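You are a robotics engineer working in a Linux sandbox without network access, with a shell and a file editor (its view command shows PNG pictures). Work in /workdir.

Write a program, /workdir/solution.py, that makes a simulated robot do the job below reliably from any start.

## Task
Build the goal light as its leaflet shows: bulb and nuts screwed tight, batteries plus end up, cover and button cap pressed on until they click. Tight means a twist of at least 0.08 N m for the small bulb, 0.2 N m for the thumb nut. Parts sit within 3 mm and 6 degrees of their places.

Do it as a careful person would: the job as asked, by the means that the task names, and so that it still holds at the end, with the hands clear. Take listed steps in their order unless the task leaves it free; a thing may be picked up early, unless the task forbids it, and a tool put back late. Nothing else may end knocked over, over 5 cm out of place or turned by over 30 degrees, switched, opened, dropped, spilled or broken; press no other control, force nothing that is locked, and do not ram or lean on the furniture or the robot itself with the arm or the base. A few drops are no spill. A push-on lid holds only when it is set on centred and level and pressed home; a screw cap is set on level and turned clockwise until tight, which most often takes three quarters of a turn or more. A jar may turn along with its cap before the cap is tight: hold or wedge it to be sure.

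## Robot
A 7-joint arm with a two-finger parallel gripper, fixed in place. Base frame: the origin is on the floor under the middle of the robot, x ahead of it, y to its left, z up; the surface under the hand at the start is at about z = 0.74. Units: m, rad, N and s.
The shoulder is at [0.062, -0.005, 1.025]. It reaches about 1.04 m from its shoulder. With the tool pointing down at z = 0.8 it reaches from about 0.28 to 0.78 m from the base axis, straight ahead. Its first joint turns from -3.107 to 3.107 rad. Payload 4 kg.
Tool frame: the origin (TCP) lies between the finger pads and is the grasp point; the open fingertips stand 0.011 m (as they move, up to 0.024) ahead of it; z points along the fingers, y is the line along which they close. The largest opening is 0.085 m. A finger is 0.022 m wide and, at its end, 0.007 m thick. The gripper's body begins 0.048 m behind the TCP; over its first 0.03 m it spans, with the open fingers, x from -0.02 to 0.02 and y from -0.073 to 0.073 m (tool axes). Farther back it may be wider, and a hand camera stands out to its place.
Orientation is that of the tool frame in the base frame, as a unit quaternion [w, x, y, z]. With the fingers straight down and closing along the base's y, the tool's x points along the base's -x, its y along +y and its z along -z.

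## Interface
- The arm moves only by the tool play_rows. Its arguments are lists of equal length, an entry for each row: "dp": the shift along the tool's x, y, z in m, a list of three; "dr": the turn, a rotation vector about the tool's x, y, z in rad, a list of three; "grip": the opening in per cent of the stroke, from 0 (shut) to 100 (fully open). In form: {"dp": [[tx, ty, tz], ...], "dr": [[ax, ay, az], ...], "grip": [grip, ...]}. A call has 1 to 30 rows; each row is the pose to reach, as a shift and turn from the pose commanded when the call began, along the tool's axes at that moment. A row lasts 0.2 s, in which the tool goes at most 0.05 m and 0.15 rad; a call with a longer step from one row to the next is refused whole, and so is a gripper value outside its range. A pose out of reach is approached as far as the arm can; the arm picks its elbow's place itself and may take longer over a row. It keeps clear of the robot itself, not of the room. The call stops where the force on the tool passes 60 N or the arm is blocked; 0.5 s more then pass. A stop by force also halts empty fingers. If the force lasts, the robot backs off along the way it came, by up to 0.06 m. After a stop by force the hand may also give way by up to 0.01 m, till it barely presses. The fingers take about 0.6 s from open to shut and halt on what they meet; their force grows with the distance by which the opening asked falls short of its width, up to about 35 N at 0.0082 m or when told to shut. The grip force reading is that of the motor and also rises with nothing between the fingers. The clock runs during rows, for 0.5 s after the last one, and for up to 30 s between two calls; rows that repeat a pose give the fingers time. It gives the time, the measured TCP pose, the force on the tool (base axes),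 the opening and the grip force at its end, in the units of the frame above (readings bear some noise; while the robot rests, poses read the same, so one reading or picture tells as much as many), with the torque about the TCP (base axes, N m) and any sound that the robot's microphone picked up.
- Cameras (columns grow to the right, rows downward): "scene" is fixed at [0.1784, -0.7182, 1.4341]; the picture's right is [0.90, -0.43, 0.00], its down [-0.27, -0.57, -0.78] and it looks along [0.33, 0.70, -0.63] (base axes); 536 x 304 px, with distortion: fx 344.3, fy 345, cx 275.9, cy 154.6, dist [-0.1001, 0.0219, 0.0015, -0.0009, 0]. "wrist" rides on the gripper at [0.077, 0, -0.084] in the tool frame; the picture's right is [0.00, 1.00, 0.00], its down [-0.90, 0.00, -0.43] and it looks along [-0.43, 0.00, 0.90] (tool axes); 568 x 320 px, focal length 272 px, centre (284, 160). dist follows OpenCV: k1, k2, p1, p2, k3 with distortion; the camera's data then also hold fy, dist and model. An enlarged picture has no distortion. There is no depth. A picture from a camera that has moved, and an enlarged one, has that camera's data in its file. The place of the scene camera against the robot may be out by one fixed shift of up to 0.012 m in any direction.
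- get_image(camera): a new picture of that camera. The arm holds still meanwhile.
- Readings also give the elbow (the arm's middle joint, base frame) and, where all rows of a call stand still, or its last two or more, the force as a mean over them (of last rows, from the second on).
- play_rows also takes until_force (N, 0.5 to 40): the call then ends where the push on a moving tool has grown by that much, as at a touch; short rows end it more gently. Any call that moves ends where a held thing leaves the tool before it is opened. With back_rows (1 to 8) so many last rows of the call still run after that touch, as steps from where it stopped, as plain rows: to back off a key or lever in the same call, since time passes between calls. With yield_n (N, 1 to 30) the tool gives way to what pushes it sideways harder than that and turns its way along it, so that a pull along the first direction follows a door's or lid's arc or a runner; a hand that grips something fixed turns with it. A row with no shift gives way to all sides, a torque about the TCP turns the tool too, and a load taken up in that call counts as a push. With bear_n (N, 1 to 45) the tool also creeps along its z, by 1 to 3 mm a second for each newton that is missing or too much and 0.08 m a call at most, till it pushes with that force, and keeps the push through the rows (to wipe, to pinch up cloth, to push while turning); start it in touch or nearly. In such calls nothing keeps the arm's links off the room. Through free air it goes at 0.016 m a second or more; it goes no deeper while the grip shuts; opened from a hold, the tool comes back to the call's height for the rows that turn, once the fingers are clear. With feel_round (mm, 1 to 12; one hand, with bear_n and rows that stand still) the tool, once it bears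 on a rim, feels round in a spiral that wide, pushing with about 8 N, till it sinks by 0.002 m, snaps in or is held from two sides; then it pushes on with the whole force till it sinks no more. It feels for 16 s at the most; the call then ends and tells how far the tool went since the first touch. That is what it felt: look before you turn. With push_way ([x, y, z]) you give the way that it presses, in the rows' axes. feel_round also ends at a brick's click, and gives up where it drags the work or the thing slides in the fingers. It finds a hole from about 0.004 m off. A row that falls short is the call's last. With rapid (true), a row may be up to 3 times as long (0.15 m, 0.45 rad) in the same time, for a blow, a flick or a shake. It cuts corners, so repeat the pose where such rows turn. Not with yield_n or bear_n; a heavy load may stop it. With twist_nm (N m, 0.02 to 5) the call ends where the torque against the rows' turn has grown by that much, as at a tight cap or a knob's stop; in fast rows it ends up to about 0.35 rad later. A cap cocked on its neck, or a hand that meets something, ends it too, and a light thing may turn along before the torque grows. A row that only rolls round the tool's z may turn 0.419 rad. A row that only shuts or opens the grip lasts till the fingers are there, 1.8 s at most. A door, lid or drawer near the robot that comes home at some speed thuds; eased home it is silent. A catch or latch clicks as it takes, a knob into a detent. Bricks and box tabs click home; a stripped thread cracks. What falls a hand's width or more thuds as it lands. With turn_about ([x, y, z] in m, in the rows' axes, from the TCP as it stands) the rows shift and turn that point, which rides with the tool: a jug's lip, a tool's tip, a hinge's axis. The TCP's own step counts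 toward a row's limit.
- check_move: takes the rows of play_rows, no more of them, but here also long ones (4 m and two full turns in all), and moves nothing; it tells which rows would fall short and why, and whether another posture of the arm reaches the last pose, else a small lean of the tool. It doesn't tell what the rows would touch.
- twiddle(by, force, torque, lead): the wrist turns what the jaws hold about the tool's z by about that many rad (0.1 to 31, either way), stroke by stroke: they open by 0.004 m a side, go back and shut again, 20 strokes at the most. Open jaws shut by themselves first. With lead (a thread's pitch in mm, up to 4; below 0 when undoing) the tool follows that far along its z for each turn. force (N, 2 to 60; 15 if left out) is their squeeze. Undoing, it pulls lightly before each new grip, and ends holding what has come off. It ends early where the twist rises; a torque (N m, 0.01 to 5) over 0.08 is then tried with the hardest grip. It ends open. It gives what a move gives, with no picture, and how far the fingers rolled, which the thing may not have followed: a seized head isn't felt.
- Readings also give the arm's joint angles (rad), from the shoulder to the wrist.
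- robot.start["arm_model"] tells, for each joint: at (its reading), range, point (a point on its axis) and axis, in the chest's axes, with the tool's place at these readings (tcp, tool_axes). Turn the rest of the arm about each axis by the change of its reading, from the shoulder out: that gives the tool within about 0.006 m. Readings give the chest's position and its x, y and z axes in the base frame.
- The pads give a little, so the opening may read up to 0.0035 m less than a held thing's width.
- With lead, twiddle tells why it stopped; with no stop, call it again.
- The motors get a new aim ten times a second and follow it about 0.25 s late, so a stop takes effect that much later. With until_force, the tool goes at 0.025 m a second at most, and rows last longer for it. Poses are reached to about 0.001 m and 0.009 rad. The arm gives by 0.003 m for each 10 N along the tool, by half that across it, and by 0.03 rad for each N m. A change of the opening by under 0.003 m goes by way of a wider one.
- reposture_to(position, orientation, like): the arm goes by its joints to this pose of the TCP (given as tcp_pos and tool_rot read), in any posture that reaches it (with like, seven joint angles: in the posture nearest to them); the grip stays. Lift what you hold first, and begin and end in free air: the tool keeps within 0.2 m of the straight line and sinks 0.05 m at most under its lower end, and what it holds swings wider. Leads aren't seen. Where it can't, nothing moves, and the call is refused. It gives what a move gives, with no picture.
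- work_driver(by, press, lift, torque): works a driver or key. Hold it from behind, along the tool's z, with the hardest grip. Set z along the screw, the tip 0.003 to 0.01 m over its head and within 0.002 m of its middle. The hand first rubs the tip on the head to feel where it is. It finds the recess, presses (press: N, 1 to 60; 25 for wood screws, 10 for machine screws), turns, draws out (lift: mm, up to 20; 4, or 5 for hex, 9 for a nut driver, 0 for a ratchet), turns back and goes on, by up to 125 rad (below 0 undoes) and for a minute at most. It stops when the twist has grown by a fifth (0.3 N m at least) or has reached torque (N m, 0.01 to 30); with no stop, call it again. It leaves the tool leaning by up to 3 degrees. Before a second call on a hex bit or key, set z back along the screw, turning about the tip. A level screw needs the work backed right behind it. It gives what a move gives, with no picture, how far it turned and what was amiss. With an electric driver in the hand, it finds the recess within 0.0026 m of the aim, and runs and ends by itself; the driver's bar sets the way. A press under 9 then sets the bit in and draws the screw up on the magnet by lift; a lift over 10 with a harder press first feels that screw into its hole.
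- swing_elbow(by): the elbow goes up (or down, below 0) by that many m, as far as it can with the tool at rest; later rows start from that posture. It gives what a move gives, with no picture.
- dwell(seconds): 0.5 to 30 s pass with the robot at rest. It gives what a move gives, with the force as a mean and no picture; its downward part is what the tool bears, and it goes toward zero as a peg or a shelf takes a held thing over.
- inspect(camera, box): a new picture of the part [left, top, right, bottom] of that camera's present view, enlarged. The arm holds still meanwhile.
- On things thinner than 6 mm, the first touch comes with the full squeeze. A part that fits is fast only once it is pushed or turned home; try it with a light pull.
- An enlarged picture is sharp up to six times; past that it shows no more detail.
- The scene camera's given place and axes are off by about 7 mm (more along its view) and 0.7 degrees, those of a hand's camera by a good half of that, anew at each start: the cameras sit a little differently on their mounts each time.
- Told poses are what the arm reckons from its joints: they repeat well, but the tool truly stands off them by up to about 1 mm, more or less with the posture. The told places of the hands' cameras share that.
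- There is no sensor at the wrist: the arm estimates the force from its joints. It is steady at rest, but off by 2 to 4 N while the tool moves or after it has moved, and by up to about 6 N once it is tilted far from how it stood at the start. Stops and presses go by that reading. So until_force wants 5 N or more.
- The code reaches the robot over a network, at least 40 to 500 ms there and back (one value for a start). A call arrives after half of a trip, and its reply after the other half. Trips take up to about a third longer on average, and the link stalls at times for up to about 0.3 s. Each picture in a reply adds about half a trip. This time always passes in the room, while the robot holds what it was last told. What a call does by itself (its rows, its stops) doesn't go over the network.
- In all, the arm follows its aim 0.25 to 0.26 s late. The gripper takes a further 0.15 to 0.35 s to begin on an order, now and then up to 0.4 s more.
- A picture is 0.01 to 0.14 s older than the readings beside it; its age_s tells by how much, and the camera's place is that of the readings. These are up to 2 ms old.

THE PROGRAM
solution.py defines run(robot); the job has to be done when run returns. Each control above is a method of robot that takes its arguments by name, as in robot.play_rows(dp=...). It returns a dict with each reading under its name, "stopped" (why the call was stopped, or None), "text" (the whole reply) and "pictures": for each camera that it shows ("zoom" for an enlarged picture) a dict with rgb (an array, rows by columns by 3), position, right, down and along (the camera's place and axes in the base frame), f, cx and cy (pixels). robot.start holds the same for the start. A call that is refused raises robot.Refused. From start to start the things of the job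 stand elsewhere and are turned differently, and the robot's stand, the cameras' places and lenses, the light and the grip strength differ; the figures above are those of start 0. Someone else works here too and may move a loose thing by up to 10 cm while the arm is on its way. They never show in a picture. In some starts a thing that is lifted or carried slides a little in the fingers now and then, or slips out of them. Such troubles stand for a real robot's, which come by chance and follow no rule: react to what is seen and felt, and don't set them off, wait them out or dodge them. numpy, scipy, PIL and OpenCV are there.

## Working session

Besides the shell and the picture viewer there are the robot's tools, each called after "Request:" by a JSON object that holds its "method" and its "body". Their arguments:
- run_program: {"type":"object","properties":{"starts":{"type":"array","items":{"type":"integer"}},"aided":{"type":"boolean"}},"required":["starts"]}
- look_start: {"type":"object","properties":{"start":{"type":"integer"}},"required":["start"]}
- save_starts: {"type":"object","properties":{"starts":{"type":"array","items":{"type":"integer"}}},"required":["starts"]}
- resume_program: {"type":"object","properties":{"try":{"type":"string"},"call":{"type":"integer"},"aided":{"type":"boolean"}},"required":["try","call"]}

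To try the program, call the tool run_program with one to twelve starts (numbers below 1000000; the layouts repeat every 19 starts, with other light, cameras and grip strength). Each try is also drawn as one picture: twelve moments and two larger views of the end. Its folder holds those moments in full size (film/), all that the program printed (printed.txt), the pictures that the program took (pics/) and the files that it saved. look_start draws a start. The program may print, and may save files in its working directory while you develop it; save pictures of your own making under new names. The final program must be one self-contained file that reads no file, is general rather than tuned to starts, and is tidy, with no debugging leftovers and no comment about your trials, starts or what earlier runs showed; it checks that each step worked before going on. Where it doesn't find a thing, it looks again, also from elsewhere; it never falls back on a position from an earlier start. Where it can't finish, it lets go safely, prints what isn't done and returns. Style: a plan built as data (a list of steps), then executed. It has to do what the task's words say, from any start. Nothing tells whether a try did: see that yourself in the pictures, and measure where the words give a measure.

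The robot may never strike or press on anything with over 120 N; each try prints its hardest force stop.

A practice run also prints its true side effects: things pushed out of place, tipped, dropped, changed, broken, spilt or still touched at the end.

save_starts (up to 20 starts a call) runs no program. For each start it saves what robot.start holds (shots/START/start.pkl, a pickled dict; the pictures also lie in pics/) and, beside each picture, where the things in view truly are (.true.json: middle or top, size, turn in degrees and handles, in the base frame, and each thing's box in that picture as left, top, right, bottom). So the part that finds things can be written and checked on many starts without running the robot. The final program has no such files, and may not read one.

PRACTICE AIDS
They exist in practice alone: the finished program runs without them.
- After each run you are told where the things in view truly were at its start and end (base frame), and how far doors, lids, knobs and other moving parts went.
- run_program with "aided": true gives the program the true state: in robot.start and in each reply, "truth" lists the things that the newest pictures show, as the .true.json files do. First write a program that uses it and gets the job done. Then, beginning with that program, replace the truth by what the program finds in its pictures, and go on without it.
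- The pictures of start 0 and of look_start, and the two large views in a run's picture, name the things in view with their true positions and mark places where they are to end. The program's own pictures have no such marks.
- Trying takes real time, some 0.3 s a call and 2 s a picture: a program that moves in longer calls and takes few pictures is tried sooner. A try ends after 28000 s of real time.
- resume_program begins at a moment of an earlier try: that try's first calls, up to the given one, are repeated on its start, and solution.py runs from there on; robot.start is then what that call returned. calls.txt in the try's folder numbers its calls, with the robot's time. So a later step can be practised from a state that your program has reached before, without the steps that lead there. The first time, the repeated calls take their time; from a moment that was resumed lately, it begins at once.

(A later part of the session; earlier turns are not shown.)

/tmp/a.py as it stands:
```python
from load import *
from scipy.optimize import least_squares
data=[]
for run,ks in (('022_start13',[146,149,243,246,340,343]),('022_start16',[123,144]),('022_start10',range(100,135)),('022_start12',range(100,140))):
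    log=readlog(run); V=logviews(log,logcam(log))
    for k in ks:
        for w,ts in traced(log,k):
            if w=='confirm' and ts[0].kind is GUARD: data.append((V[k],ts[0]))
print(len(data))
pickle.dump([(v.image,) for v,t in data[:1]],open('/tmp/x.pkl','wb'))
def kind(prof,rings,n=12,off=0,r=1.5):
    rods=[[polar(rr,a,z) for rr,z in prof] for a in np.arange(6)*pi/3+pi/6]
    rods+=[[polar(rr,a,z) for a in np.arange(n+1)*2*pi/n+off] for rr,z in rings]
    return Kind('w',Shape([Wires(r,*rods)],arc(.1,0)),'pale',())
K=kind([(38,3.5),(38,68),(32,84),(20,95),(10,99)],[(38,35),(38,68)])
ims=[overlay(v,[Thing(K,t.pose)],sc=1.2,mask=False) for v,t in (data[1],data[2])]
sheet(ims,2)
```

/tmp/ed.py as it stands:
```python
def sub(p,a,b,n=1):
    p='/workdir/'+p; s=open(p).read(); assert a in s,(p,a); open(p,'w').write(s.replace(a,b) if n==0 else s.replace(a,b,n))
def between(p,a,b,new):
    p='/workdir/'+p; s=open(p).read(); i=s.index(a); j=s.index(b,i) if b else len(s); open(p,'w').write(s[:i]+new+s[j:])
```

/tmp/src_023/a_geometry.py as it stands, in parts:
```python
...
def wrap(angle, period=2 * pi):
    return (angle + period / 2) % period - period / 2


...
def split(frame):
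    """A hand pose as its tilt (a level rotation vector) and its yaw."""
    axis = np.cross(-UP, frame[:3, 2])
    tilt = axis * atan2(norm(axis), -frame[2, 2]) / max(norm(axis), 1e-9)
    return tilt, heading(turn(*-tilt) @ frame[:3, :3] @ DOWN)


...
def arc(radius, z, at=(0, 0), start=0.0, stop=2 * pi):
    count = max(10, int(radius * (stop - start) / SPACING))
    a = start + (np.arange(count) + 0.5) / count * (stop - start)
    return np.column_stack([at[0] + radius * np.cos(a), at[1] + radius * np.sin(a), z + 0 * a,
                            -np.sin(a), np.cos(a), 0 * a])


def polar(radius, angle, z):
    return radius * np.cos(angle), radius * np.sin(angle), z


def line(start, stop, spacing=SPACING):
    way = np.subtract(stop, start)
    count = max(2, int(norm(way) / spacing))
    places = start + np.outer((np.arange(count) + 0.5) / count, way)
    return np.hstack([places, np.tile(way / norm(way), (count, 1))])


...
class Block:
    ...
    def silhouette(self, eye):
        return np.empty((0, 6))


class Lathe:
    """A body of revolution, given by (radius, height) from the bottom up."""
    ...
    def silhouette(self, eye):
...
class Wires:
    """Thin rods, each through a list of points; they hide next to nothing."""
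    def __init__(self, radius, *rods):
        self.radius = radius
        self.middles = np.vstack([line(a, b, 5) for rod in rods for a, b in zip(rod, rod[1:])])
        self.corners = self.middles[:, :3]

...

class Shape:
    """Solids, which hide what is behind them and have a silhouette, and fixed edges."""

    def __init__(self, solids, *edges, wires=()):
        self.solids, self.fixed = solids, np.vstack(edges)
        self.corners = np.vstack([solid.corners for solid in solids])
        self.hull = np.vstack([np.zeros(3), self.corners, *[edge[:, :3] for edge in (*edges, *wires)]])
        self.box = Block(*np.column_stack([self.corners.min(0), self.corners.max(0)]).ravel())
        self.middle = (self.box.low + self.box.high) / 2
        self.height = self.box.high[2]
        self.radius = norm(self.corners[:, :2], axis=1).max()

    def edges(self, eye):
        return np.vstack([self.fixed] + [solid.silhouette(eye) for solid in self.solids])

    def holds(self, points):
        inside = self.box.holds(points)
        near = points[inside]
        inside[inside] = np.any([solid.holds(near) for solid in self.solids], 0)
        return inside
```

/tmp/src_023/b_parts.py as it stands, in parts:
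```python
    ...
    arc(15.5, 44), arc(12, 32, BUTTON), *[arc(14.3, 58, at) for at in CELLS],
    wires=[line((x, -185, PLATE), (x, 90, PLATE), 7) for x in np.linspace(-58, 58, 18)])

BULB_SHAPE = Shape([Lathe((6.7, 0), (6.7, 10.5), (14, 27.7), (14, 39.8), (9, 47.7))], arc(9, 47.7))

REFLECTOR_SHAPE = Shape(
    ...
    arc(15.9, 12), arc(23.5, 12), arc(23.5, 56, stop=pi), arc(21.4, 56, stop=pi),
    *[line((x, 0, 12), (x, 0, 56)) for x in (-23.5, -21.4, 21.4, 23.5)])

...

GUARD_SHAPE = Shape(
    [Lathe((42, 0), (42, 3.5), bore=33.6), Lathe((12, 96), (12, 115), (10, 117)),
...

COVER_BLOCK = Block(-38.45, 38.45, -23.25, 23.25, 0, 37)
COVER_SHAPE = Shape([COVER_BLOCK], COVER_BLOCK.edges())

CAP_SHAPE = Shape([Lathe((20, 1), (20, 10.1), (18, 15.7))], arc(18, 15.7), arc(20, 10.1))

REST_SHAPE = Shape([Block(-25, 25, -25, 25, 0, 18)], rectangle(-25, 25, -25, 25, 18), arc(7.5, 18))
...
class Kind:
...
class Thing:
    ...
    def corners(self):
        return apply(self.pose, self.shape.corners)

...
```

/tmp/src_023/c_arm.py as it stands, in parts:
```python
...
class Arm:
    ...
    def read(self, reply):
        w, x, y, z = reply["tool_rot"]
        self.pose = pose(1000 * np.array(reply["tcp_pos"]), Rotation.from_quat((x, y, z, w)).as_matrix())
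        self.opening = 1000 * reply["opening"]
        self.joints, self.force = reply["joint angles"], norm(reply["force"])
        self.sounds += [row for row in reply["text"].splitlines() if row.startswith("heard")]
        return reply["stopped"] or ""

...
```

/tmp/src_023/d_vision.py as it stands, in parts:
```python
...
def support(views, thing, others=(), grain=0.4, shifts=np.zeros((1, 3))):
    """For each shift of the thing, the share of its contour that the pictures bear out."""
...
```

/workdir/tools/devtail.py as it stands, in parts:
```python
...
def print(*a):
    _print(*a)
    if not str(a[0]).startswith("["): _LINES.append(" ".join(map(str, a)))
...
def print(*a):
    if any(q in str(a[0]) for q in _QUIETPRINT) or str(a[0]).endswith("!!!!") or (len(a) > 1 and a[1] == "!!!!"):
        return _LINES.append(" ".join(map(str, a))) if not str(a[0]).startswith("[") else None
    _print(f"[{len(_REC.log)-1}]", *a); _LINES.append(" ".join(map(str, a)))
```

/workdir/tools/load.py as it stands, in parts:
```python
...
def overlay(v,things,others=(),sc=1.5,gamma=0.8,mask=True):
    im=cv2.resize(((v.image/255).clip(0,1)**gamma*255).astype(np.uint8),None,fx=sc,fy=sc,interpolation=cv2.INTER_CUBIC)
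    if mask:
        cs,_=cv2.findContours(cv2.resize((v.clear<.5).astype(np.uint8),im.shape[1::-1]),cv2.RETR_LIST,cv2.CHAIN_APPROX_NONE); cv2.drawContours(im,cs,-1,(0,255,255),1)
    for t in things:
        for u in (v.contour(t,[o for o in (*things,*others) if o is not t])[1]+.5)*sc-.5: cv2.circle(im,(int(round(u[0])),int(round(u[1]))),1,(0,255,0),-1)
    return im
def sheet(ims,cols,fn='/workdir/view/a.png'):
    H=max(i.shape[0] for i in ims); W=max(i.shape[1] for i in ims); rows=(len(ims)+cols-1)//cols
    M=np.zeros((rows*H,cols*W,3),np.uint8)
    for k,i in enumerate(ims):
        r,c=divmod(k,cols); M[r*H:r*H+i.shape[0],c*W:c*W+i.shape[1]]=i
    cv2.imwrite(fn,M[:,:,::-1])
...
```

View /workdir/runs/024_start101/film.png

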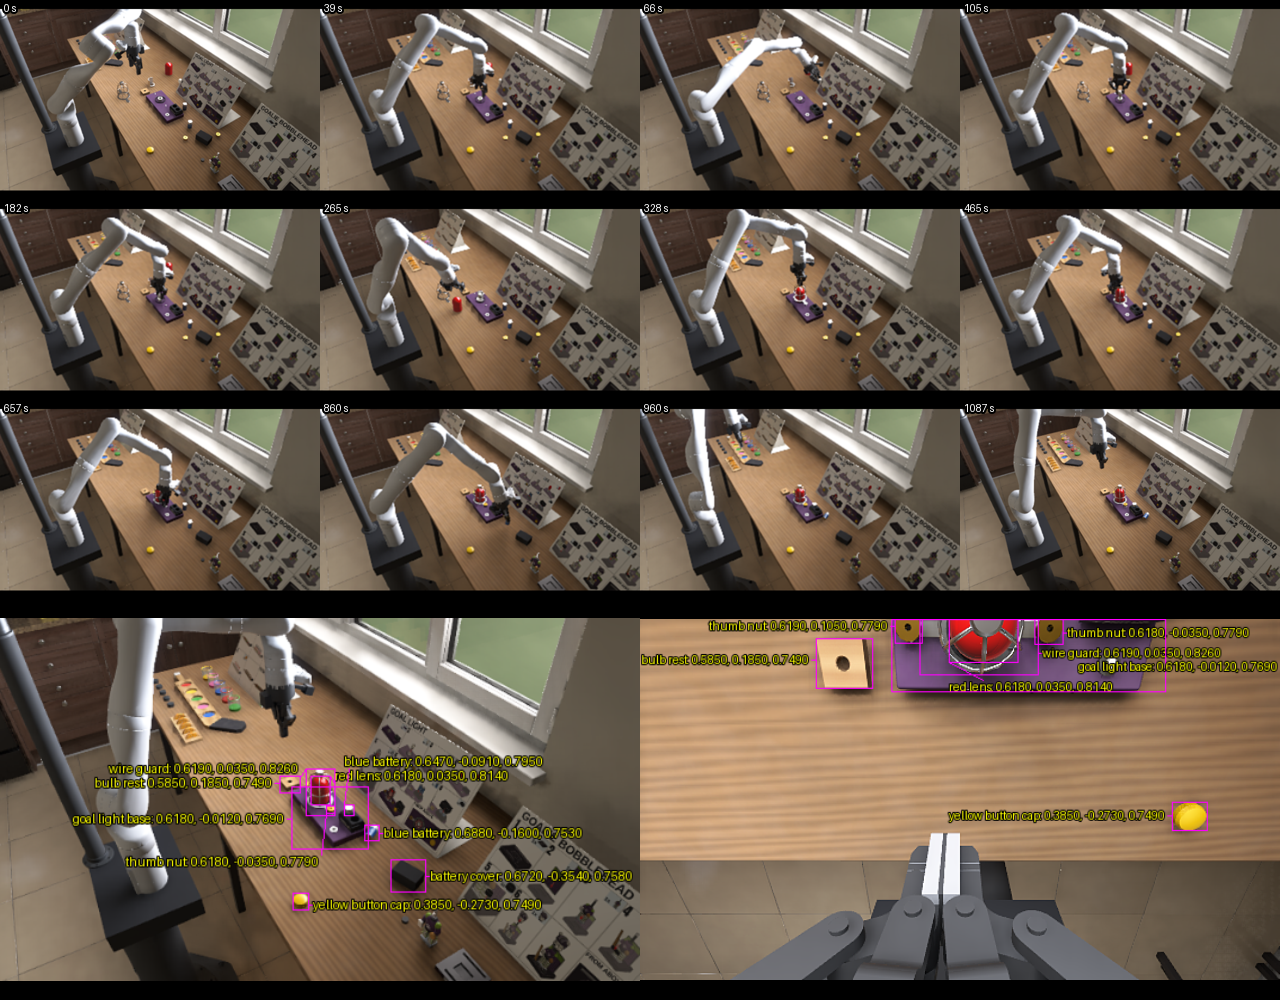

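```bash
cd /workdir; ls runs/024_start101 runs/024_start101/pics | head -30; ls runs/024_start101/pics | wc -l; tail -30 runs/024_start101/calls.txt; cat tools/devtail.py; cat tools/ed.py; cat tools/where.py; cat tools/m.sh
```

```text
runs/024_start101:
calls.txt
film
film.png
pics
printed.txt
solution.py

runs/024_start101/pics:
000_scene.json
000_scene.png
000_wrist.json
000_wrist.png
006_wrist.json
006_wrist.png
009_wrist.json
009_wrist.png
011_wrist.json
011_wrist.png
014_wrist.json
014_wrist.png
016_wrist.json
016_wrist.png
019_wrist.json
019_wrist.png
021_zoom.json
021_zoom.png
024_zoom.json
024_zoom.png
026_zoom.json
270
440 1032.1 s play_rows
441 1032.3 s get_image
442 1034.2 s swing_elbow
443 1036.4 s play_rows
444 1036.6 s get_image
445 1039.2 s play_rows
446 1039.3 s get_image
447 1041.7 s play_rows
448 1041.9 s get_image
449 1044.1 s play_rows
450 1044.3 s get_image
451 1053.4 s play_rows
452 1054.6 s play_rows
453 1057.1 s play_rows
454 1057.3 s get_image
455 1058.4 s swing_elbow
456 1060.8 s play_rows
457 1061.0 s get_image
458 1063.0 s swing_elbow
459 1065.2 s play_rows
460 1065.4 s get_image
461 1068.0 s play_rows
462 1068.2 s get_image
463 1070.7 s play_rows
464 1071.0 s get_image
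465 1073.2 s play_rows
466 1073.3 s get_image
467 1082.6 s play_rows
468 1083.7 s play_rows
469 1086.8 s play_rows


# ---- development harness
import pickle as _pickle, traceback as _tb, time as _time
def _pack(o):
    o = dict(o)
    if o.get("pictures"):
        o["pictures"] = {k: {**v, "rgb": cv2.imencode(".png", np.ascontiguousarray(v["rgb"]))[1].tobytes()} for k, v in o["pictures"].items()}
    return o
class _Recorder:
    def __init__(s, robot):
        s._r, s.Refused, s.start = robot, robot.Refused, robot.start
        s.log, s.t = [("start", {}, _pack(robot.start))], robot.start.get("t", 0)
    def __getattr__(s, name):
        f = getattr(s._r, name)
        def call(**kw):
            try: o = f(**kw)
            except s.Refused as e:
                s.log.append((name, kw, str(e))); raise
            s.log.append((name, kw, _pack(o))); s.t = o.get("t", s.t)
            return o
        return call
_REC = None
_LINES = []
_QUIET = ()
_print = print
def print(*a):
    _print(*a)
    if not str(a[0]).startswith("["): _LINES.append(" ".join(map(str, a)))
def note(*a, things=()):
    if things: _REC.log[0][1].setdefault("trace", []).append((len(_REC.log) - 1, a[0].strip(), [(t.kind.name, t.pose.copy()) for t in things]))
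    if a[0].strip() in _QUIET: return _LINES.append(" ".join(map(str, [f"[{len(_REC.log)-1} {_REC.t:.0f}s]", *[np.round(x, 2).tolist() if isinstance(x, (np.ndarray, float, np.floating)) else x for x in a]])))
    _LINES.append(" ".join(map(str, [f"[{len(_REC.log)-1} {_REC.t:.0f}s]", *[np.round(x, 2).tolist() if isinstance(x, (np.ndarray, float, np.floating)) else x for x in a]])))
    if a[0].strip() in ("!!!!",): print(f"[{len(_REC.log)-1} {_REC.t:.0f}s]", *[np.round(x, 2).tolist() if isinstance(x, (np.ndarray, float, np.floating)) else x for x in a])
_run = run
def run(robot):
    global _REC
    _REC = _Recorder(robot)
    try: _run(_REC)
    except Exception: print(_tb.format_exc())
    finally: _pickle.dump(_REC.log, open("log.pkl", "wb")); open("notes.txt", "w").write("\n".join(_LINES) + "\n")
    print("cpu", round(_time.process_time()), "sim", round(_REC.t), "calls", len(_REC.log))
def _state(b):
    T = lambda ts: [(t.kind.name, t.pose) for t in ts]
    be = b.bench
    return dict(call=len(_REC.log) - 1, aim=b.arm.aim, grip=b.arm.grip, mount=b.camera.mount, wood=b.camera.wood, base=be.base.pose,
                fitted=T(be.base.parts), loose=T(be.loose), clutter=be.clutter, area=be.area)
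def checkpoint(b, todo):
    if not todo: return
    step = todo[0]
    _REC.log[0][1][step.name] = _pickle.loads(_pickle.dumps(_state(b)))
_QUIETPRINT = ("practice drop",)
_print2 = print
def print(*a):
    if any(q in str(a[0]) for q in _QUIETPRINT) or str(a[0]).endswith("!!!!") or (len(a) > 1 and a[1] == "!!!!"):
        return _LINES.append(" ".join(map(str, a))) if not str(a[0]).startswith("[") else None
    _print(f"[{len(_REC.log)-1}]", *a); _LINES.append(" ".join(map(str, a)))
def sub(p,a,b,n=1):
    p='/workdir/'+p; s=open(p).read(); assert a in s,(p,a); open(p,'w').write(s.replace(a,b) if n==0 else s.replace(a,b,n))
def between(p,a,b,new):
    p='/workdir/'+p; s=open(p).read(); i=s.index(a); j=s.index(b,i) if b else len(s); open(p,'w').write(s[:i]+new+s[j:])
from load import *
def crop(run,k,point,half=110,size=300,draw=True):
    "the survey view before call k that shows the point best, cropped round it, with what was found"
    log=readlog(run); V=logviews(log,logcam(log)); P=np.array(point,float)
    i,_,ts=[t for t in log[0][1]['trace'] if t[1]=='found' and t[0]<=k][-1]
    T=[Thing(KINDS[n],p) for n,p in ts if n!='base']
    ks=[j for j in V if j<=i][-6:]
    j=min(ks,key=lambda j:norm(V[j].project(P)-V[j].centre+(0,40))+500*(not V[j].shows(P)[0]))
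    v=V[j]; s=size/(2*half*v.scale(P)); im=overlay(v,T if draw else [],sc=s,mask=False); u=v.project(P)*s
    im=cv2.getRectSubPix(im,(size,size),tuple(u)); cv2.putText(im,run[-2:]+':'+str(i),(4,16),0,0.55,(255,255,0),2); return im
#!/bin/bash
# m.sh run from to : terse notes
/workdir/tools/n.sh $1 $2 $3 | grep -v "twiddle\|elbow\|\] base\|\] load\|!!!!\|\] ==\|\] down\|practice drop" | sed 's/While trying to [^:]*: /!! /; s/ [0-9]*s\]/]/; s/slant /s/; s/ open [0-9.]*//' | cut -c1-${4:-120}
```

```bash
cd /workdir; nproc; cat > /tmp/b.py <<'E'
exec(open('/tmp/a.py').read().split("pickle.dump")[0])
def score(rods,r=1.5):
    K=Kind('w',Shape([Wires(r,*rods)],arc(.1,0)),'pale',())
    return np.mean([support([v],Thing(K,t.pose),[t],0.5)[0] for v,t in data])
res=[]
for z in range(10,100,3):
    for rr in (34,36,37,38,39,40,41):
        if z>75: rr-= (z-70)*0.6
        res.append((score([[polar(rr,a,z) for a in np.arange(25)*2*pi/24]]),z,rr))
for r in sorted(res)[::-1][:8]: print(np.round(r,2))
ims=[overlay(v,[],sc=1.2,mask=False) for v,t in data[:4]]
sheet(ims,2)
E
tools/py /tmp/b.py
```

```text
2
12
[ 0.5 46.  38. ]
[ 0.49 43.   38.  ]
[ 0.4 43.  39. ]
[ 0.4 46.  37. ]
[ 0.38 40.   38.  ]
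[ 0.37 49.   37.  ]
[ 0.37 40.   39.  ]
[ 0.36 40.   37.  ]
```

View /workdir/view/a.png

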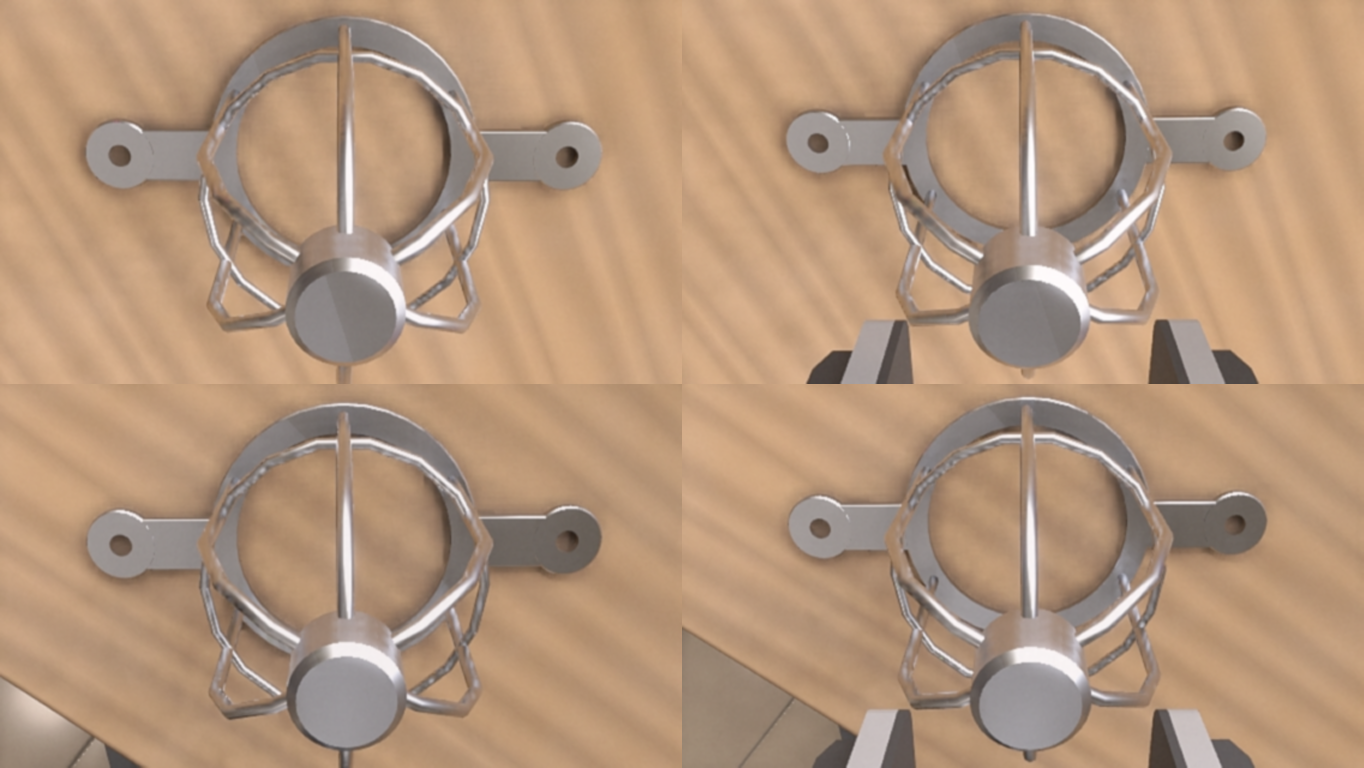

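```bash
cd /workdir; cat > /tmp/b.py <<'E'
exec(open('/tmp/a.py').read().split("pickle.dump")[0])
def score(rods,r=1.5):
    K=Kind('w',Shape([Wires(r,*rods)],arc(.1,0)),'pale',())
    return np.mean([support([v],Thing(K,t.pose),[t],0.35)[0] for v,t in data[::2]])
def climb(f,x,steps=(3,1.5,.7,.35)):
    x=np.array(x,float); b=f(x)
    for s in steps:
        go=True
        while go:
            go=False
            for i in range(len(x)):
                for d in (s,-s):
                    y=x.copy(); y[i]+=d; c=f(y)
                    if c>b+1e-3: x,b,go=y,c,True
    return x,b
for n,off in ((16,0),(16,.5),(18,0),(18,.5),(12,0),(20,0)):
    print(n,off,climb(lambda x:score([[polar(x[0],a,x[1]) for a in (np.arange(n+1)+off)*2*pi/n]],x[2]/3),(38,44.5,4.2),(1,.5)))
f=lambda x:score([[polar(r,a,z) for r,z in ((x[0],3.5),(x[0],x[1]),(x[2],x[3]),(x[4],x[5]),(10,x[6]))] for a in np.arange(6)*pi/3+pi/6],x[7]/3)
print(climb(f,(38,68,32,84,20,95,99,4.8)))
E
time tools/py /tmp/b.py
```

```text
12
16 0 (array([38. , 45.5,  4.2]), np.float64(0.4837316280492236))
16 0.5 (array([38. , 45.5,  4.2]), np.float64(0.47344965670391675))
18 0 (array([38. , 45. ,  4.2]), np.float64(0.5455622011181589))
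18 0.5 (array([38. , 45. ,  4.2]), np.float64(0.5128741582198607))
12 0 (array([39. , 43.5,  3.2]), np.float64(0.47028876574689144))
20 0 (array([38. , 44.5,  4.2]), np.float64(0.5189803536879053))
(array([ 38.35,  71.  ,  32.  ,  87.  ,  21.5 ,  98.  , 102.  ,   4.8 ]), np.float64(0.5231960884021959))
real	0m5.769s
user	0m5.261s
sys	0m0.557s
```

```bash
cd /workdir; cat > /tmp/e.py <<'E'
from ed import *
sub('src/a_geometry.py','''        self.middles = np.vstack([line(a, b, 5) for rod in rods for a, b in zip(rod, rod[1:])])''','''        self.middles = np.vstack([line(a, b, 7) for rod in rods for a, b in zip(rod, rod[1:])])''')
between('src/a_geometry.py','class Shape:','        self.box = ','''class Shape:
    """Solids, which hide what is behind them and have a silhouette, and fixed edges.

    The edges `under` it show only from below; `filling` adds to the points that mark it as an obstacle.
    """

    def __init__(self, solids, *edges, under=(), filling=()):
        self.solids, self.fixed, self.under = solids, np.vstack(edges), under
        self.corners = np.vstack([solid.corners for solid in solids])
        self.hull = np.vstack([np.zeros(3), self.corners, *[edge[:, :3] for edge in (*edges, *filling)]])
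''')
sub('src/a_geometry.py','''        self.radius = norm(self.corners[:, :2], axis=1).max()

    def edges(self, eye):
        return np.vstack([self.fixed] + [solid.silhouette(eye) for solid in self.solids])
''','''        self.radius = norm(self.corners[:, :2], axis=1).max()
        self.size = norm(self.corners - self.middle, axis=1).max()

    def edges(self, eye):
        silhouettes = [solid.silhouette(eye) for solid in self.solids]
        return np.vstack([self.fixed, *silhouettes, *(self.under if eye[2] < 0 else ())])
''')
sub('src/b_parts.py','    wires=[line(','    filling=[line(')
sub('src/b_parts.py','''BULB_SHAPE = Shape([Lathe((6.7, 0), (6.7, 10.5), (14, 27.7), (14, 39.8), (9, 47.7))], arc(9, 47.7))''',
'''BULB_SHAPE = Shape([Lathe((6.7, 0), (6.7, 10.5), (14, 27.7), (14, 39.8), (9, 47.7))],
                   arc(9, 47.7), under=[arc(6.7, 0), arc(6.7, 10.5)])''')
sub('src/b_parts.py','''for x in (-23.5, -21.4, 21.4, 23.5)])''','''for x in (-23.5, -21.4, 21.4, 23.5)],
    under=[arc(15.9, 0), arc(23.5, 0)])''')
between('src/b_parts.py','GUARD_SHAPE = ','COVER_BLOCK =','''CAGE_RIB = ((38, 3.5), (38, 71), (32, 87), (21.5, 98), (10, 102))
GUARD_SHAPE = Shape(
    [Lathe((42, 0), (42, 3.5), bore=33.6), Lathe((12, 96), (12, 115), (10, 117)),
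     *[Lathe((11, 0), (11, 3.5), at=(x, 0)) for x in (-70, 70)],
     Block(-70, -38, -8, 8, 0, 3.5), Block(38, 70, -8, 8, 0, 3.5),
     Wires(1.5, [polar(38, k * pi / 9, 45) for k in range(19)],
           *[[polar(r, k * pi / 6, z) for r, z in CAGE_RIB] for k in range(1, 12, 2)])],
    arc(33.6, 3.5), *[arc(3.4, 3.5, (x, 0)) for x in (-70, 70)],
    *[line((42 * s, y, 3.5), (62 * s, y, 3.5)) for s in (-1, 1) for y in (-8, 8)],
    under=[arc(33.6, 0)])

NUT_SHAPE = Shape([Lathe((9, 0), (9, 4.2), (12.65, 4.2), (12.65, 14.6), (12.25, 15))],
                  arc(3.2, 15), arc(12.45, 14.8), under=[arc(3.2, 0), arc(9, 0), arc(12.65, 4.2)])

BATTERY_SHAPE = Shape([Lathe((13.1, 1), (13.1, 47), (12.7, 48)), Lathe((3.4, 48), (3.4, 50))],
                      arc(12.9, 47.5), arc(13.1, 34.1), under=[arc(13.1, 1)])

''')
sub('src/b_parts.py','''CAP_SHAPE = Shape([Lathe((20, 1), (20, 10.1), (18, 15.7))], arc(18, 15.7), arc(20, 10.1))''','''CAP_SHAPE = Shape([Lathe((20, 1), (20, 10.1), (18, 15.7))],
                  arc(18, 15.7), arc(20, 10.1), under=[arc(20, 1), arc(5, 1)])''')
E
tools/py /tmp/e.py; cat > /tmp/b.py <<'E'
from load import *
from scipy.spatial import ConvexHull
# stable ways of lying for the guard
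S=GUARD_SHAPE; w=S.solids[-1].corners
P=np.vstack([S.corners[:-len(w)],*[np.array([polar(r+1.5,k*pi/6,z+(z>80)) for r,z in CAGE_RIB]) for k in range(1,12,2)],[polar(39.4,k*pi/9,45) for k in range(18)]])
for cz in (35,50,60):
    com=np.array([0,0,cz]); out={}
    rng=np.random.default_rng(0)
    for i in range(300):
        u=rng.normal(size=3); u/=norm(u)
        h=lambda u:((com-P)@u).max()
        for s in (.05,.02,.01,.005):
            for it in range(200):
                c=u+s*rng.normal(size=(24,3)); c/=norm(c,axis=1,keepdims=True); hs=((com-P)@c.T).max(0)
                if hs.min()<h(u)-1e-4: u=c[hs.argmin()]
                else: break
        sl=np.arccos(u[2]); sp=wrap(pi-atan2(u[1],u[0])-pi/2,pi)
        key=(round(sl,1),round(abs(sp),1) if .1<sl<3 else 0); out.setdefault(key,[]).append((sl,abs(sp)))
    print(cz,[(np.round(np.mean(v,0),2).tolist(),len(v)) for k,v in sorted(out.items())])
E
tools/py /tmp/b.py; cat tools/data.py; ls tools dev
```

```text
35 [([0.0, 0.41], 57), ([1.61, 0.01], 1), ([1.61, 0.11], 5), ([1.62, 0.21], 2), ([1.65, 0.36], 202), ([2.02, 1.12], 1), ([2.05, 1.21], 1), ([2.12, 1.57], 29), ([3.14, 0.45], 2)]
50 [([0.0, 0.64], 37), ([1.65, 0.37], 1), ([1.66, 0.38], 5), ([1.77, 0.52], 219), ([2.08, 1.33], 1), ([2.12, 1.57], 36), ([3.14, 0.9], 1)]
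60 [([0.0, 0.61], 32), ([1.77, 0.52], 217), ([1.86, 0.52], 1), ([2.02, 1.14], 1), ([2.12, 1.57], 47), ([3.14, 1.2], 2)]
from load import *
import json,os,re
NAMES={'lamp reflector':REFLECTOR,'red lens':LENS,'wire guard':GUARD,'blue battery':BATTERY,'small bulb':BULB,'thumb nut':NUT,'battery cover':COVER,'yellow button cap':CAP,'bulb rest':REST,'goal light base':BASE}
def truth(log):
    T={}
    for n,k,o in log:
        if isinstance(o,dict):
            for t in o.get('truth',[]):
                if t['name'] in NAMES: T[(t['name'],tuple(np.round(t['centre'][:2],2)))]=(NAMES[t['name']],1e3*np.array(t['centre']),np.radians(t['yaw']))
    return list(T.values())
def survey(s):
    log=readlog(f'01[67]_start{s}'); cam=Camera(None); V=list(logviews(log,cam).values())
    cam.wood=np.median(V[0].chroma()[0][20:200].reshape(-1,2),0)
    b=find_base(V[:6],[]); sc=calibrate(V[6:],b)
    for v in V: v.hide_fingers()
    return cam,V[:6],b,truth(log),sc
dev:
stress.py
survey.py

tools:
build.py
cal0.py
cal1.py
cal2.py
cal3.py
chk1.py
data.py
devtail.py
dims.py
dims2.py
dims3.py
dump.py
ed.py
exhead.py
exlib.py
geo.py
load.py
lst.py
m.sh
mont.py
n.sh
py
sheet.py
where.py
```

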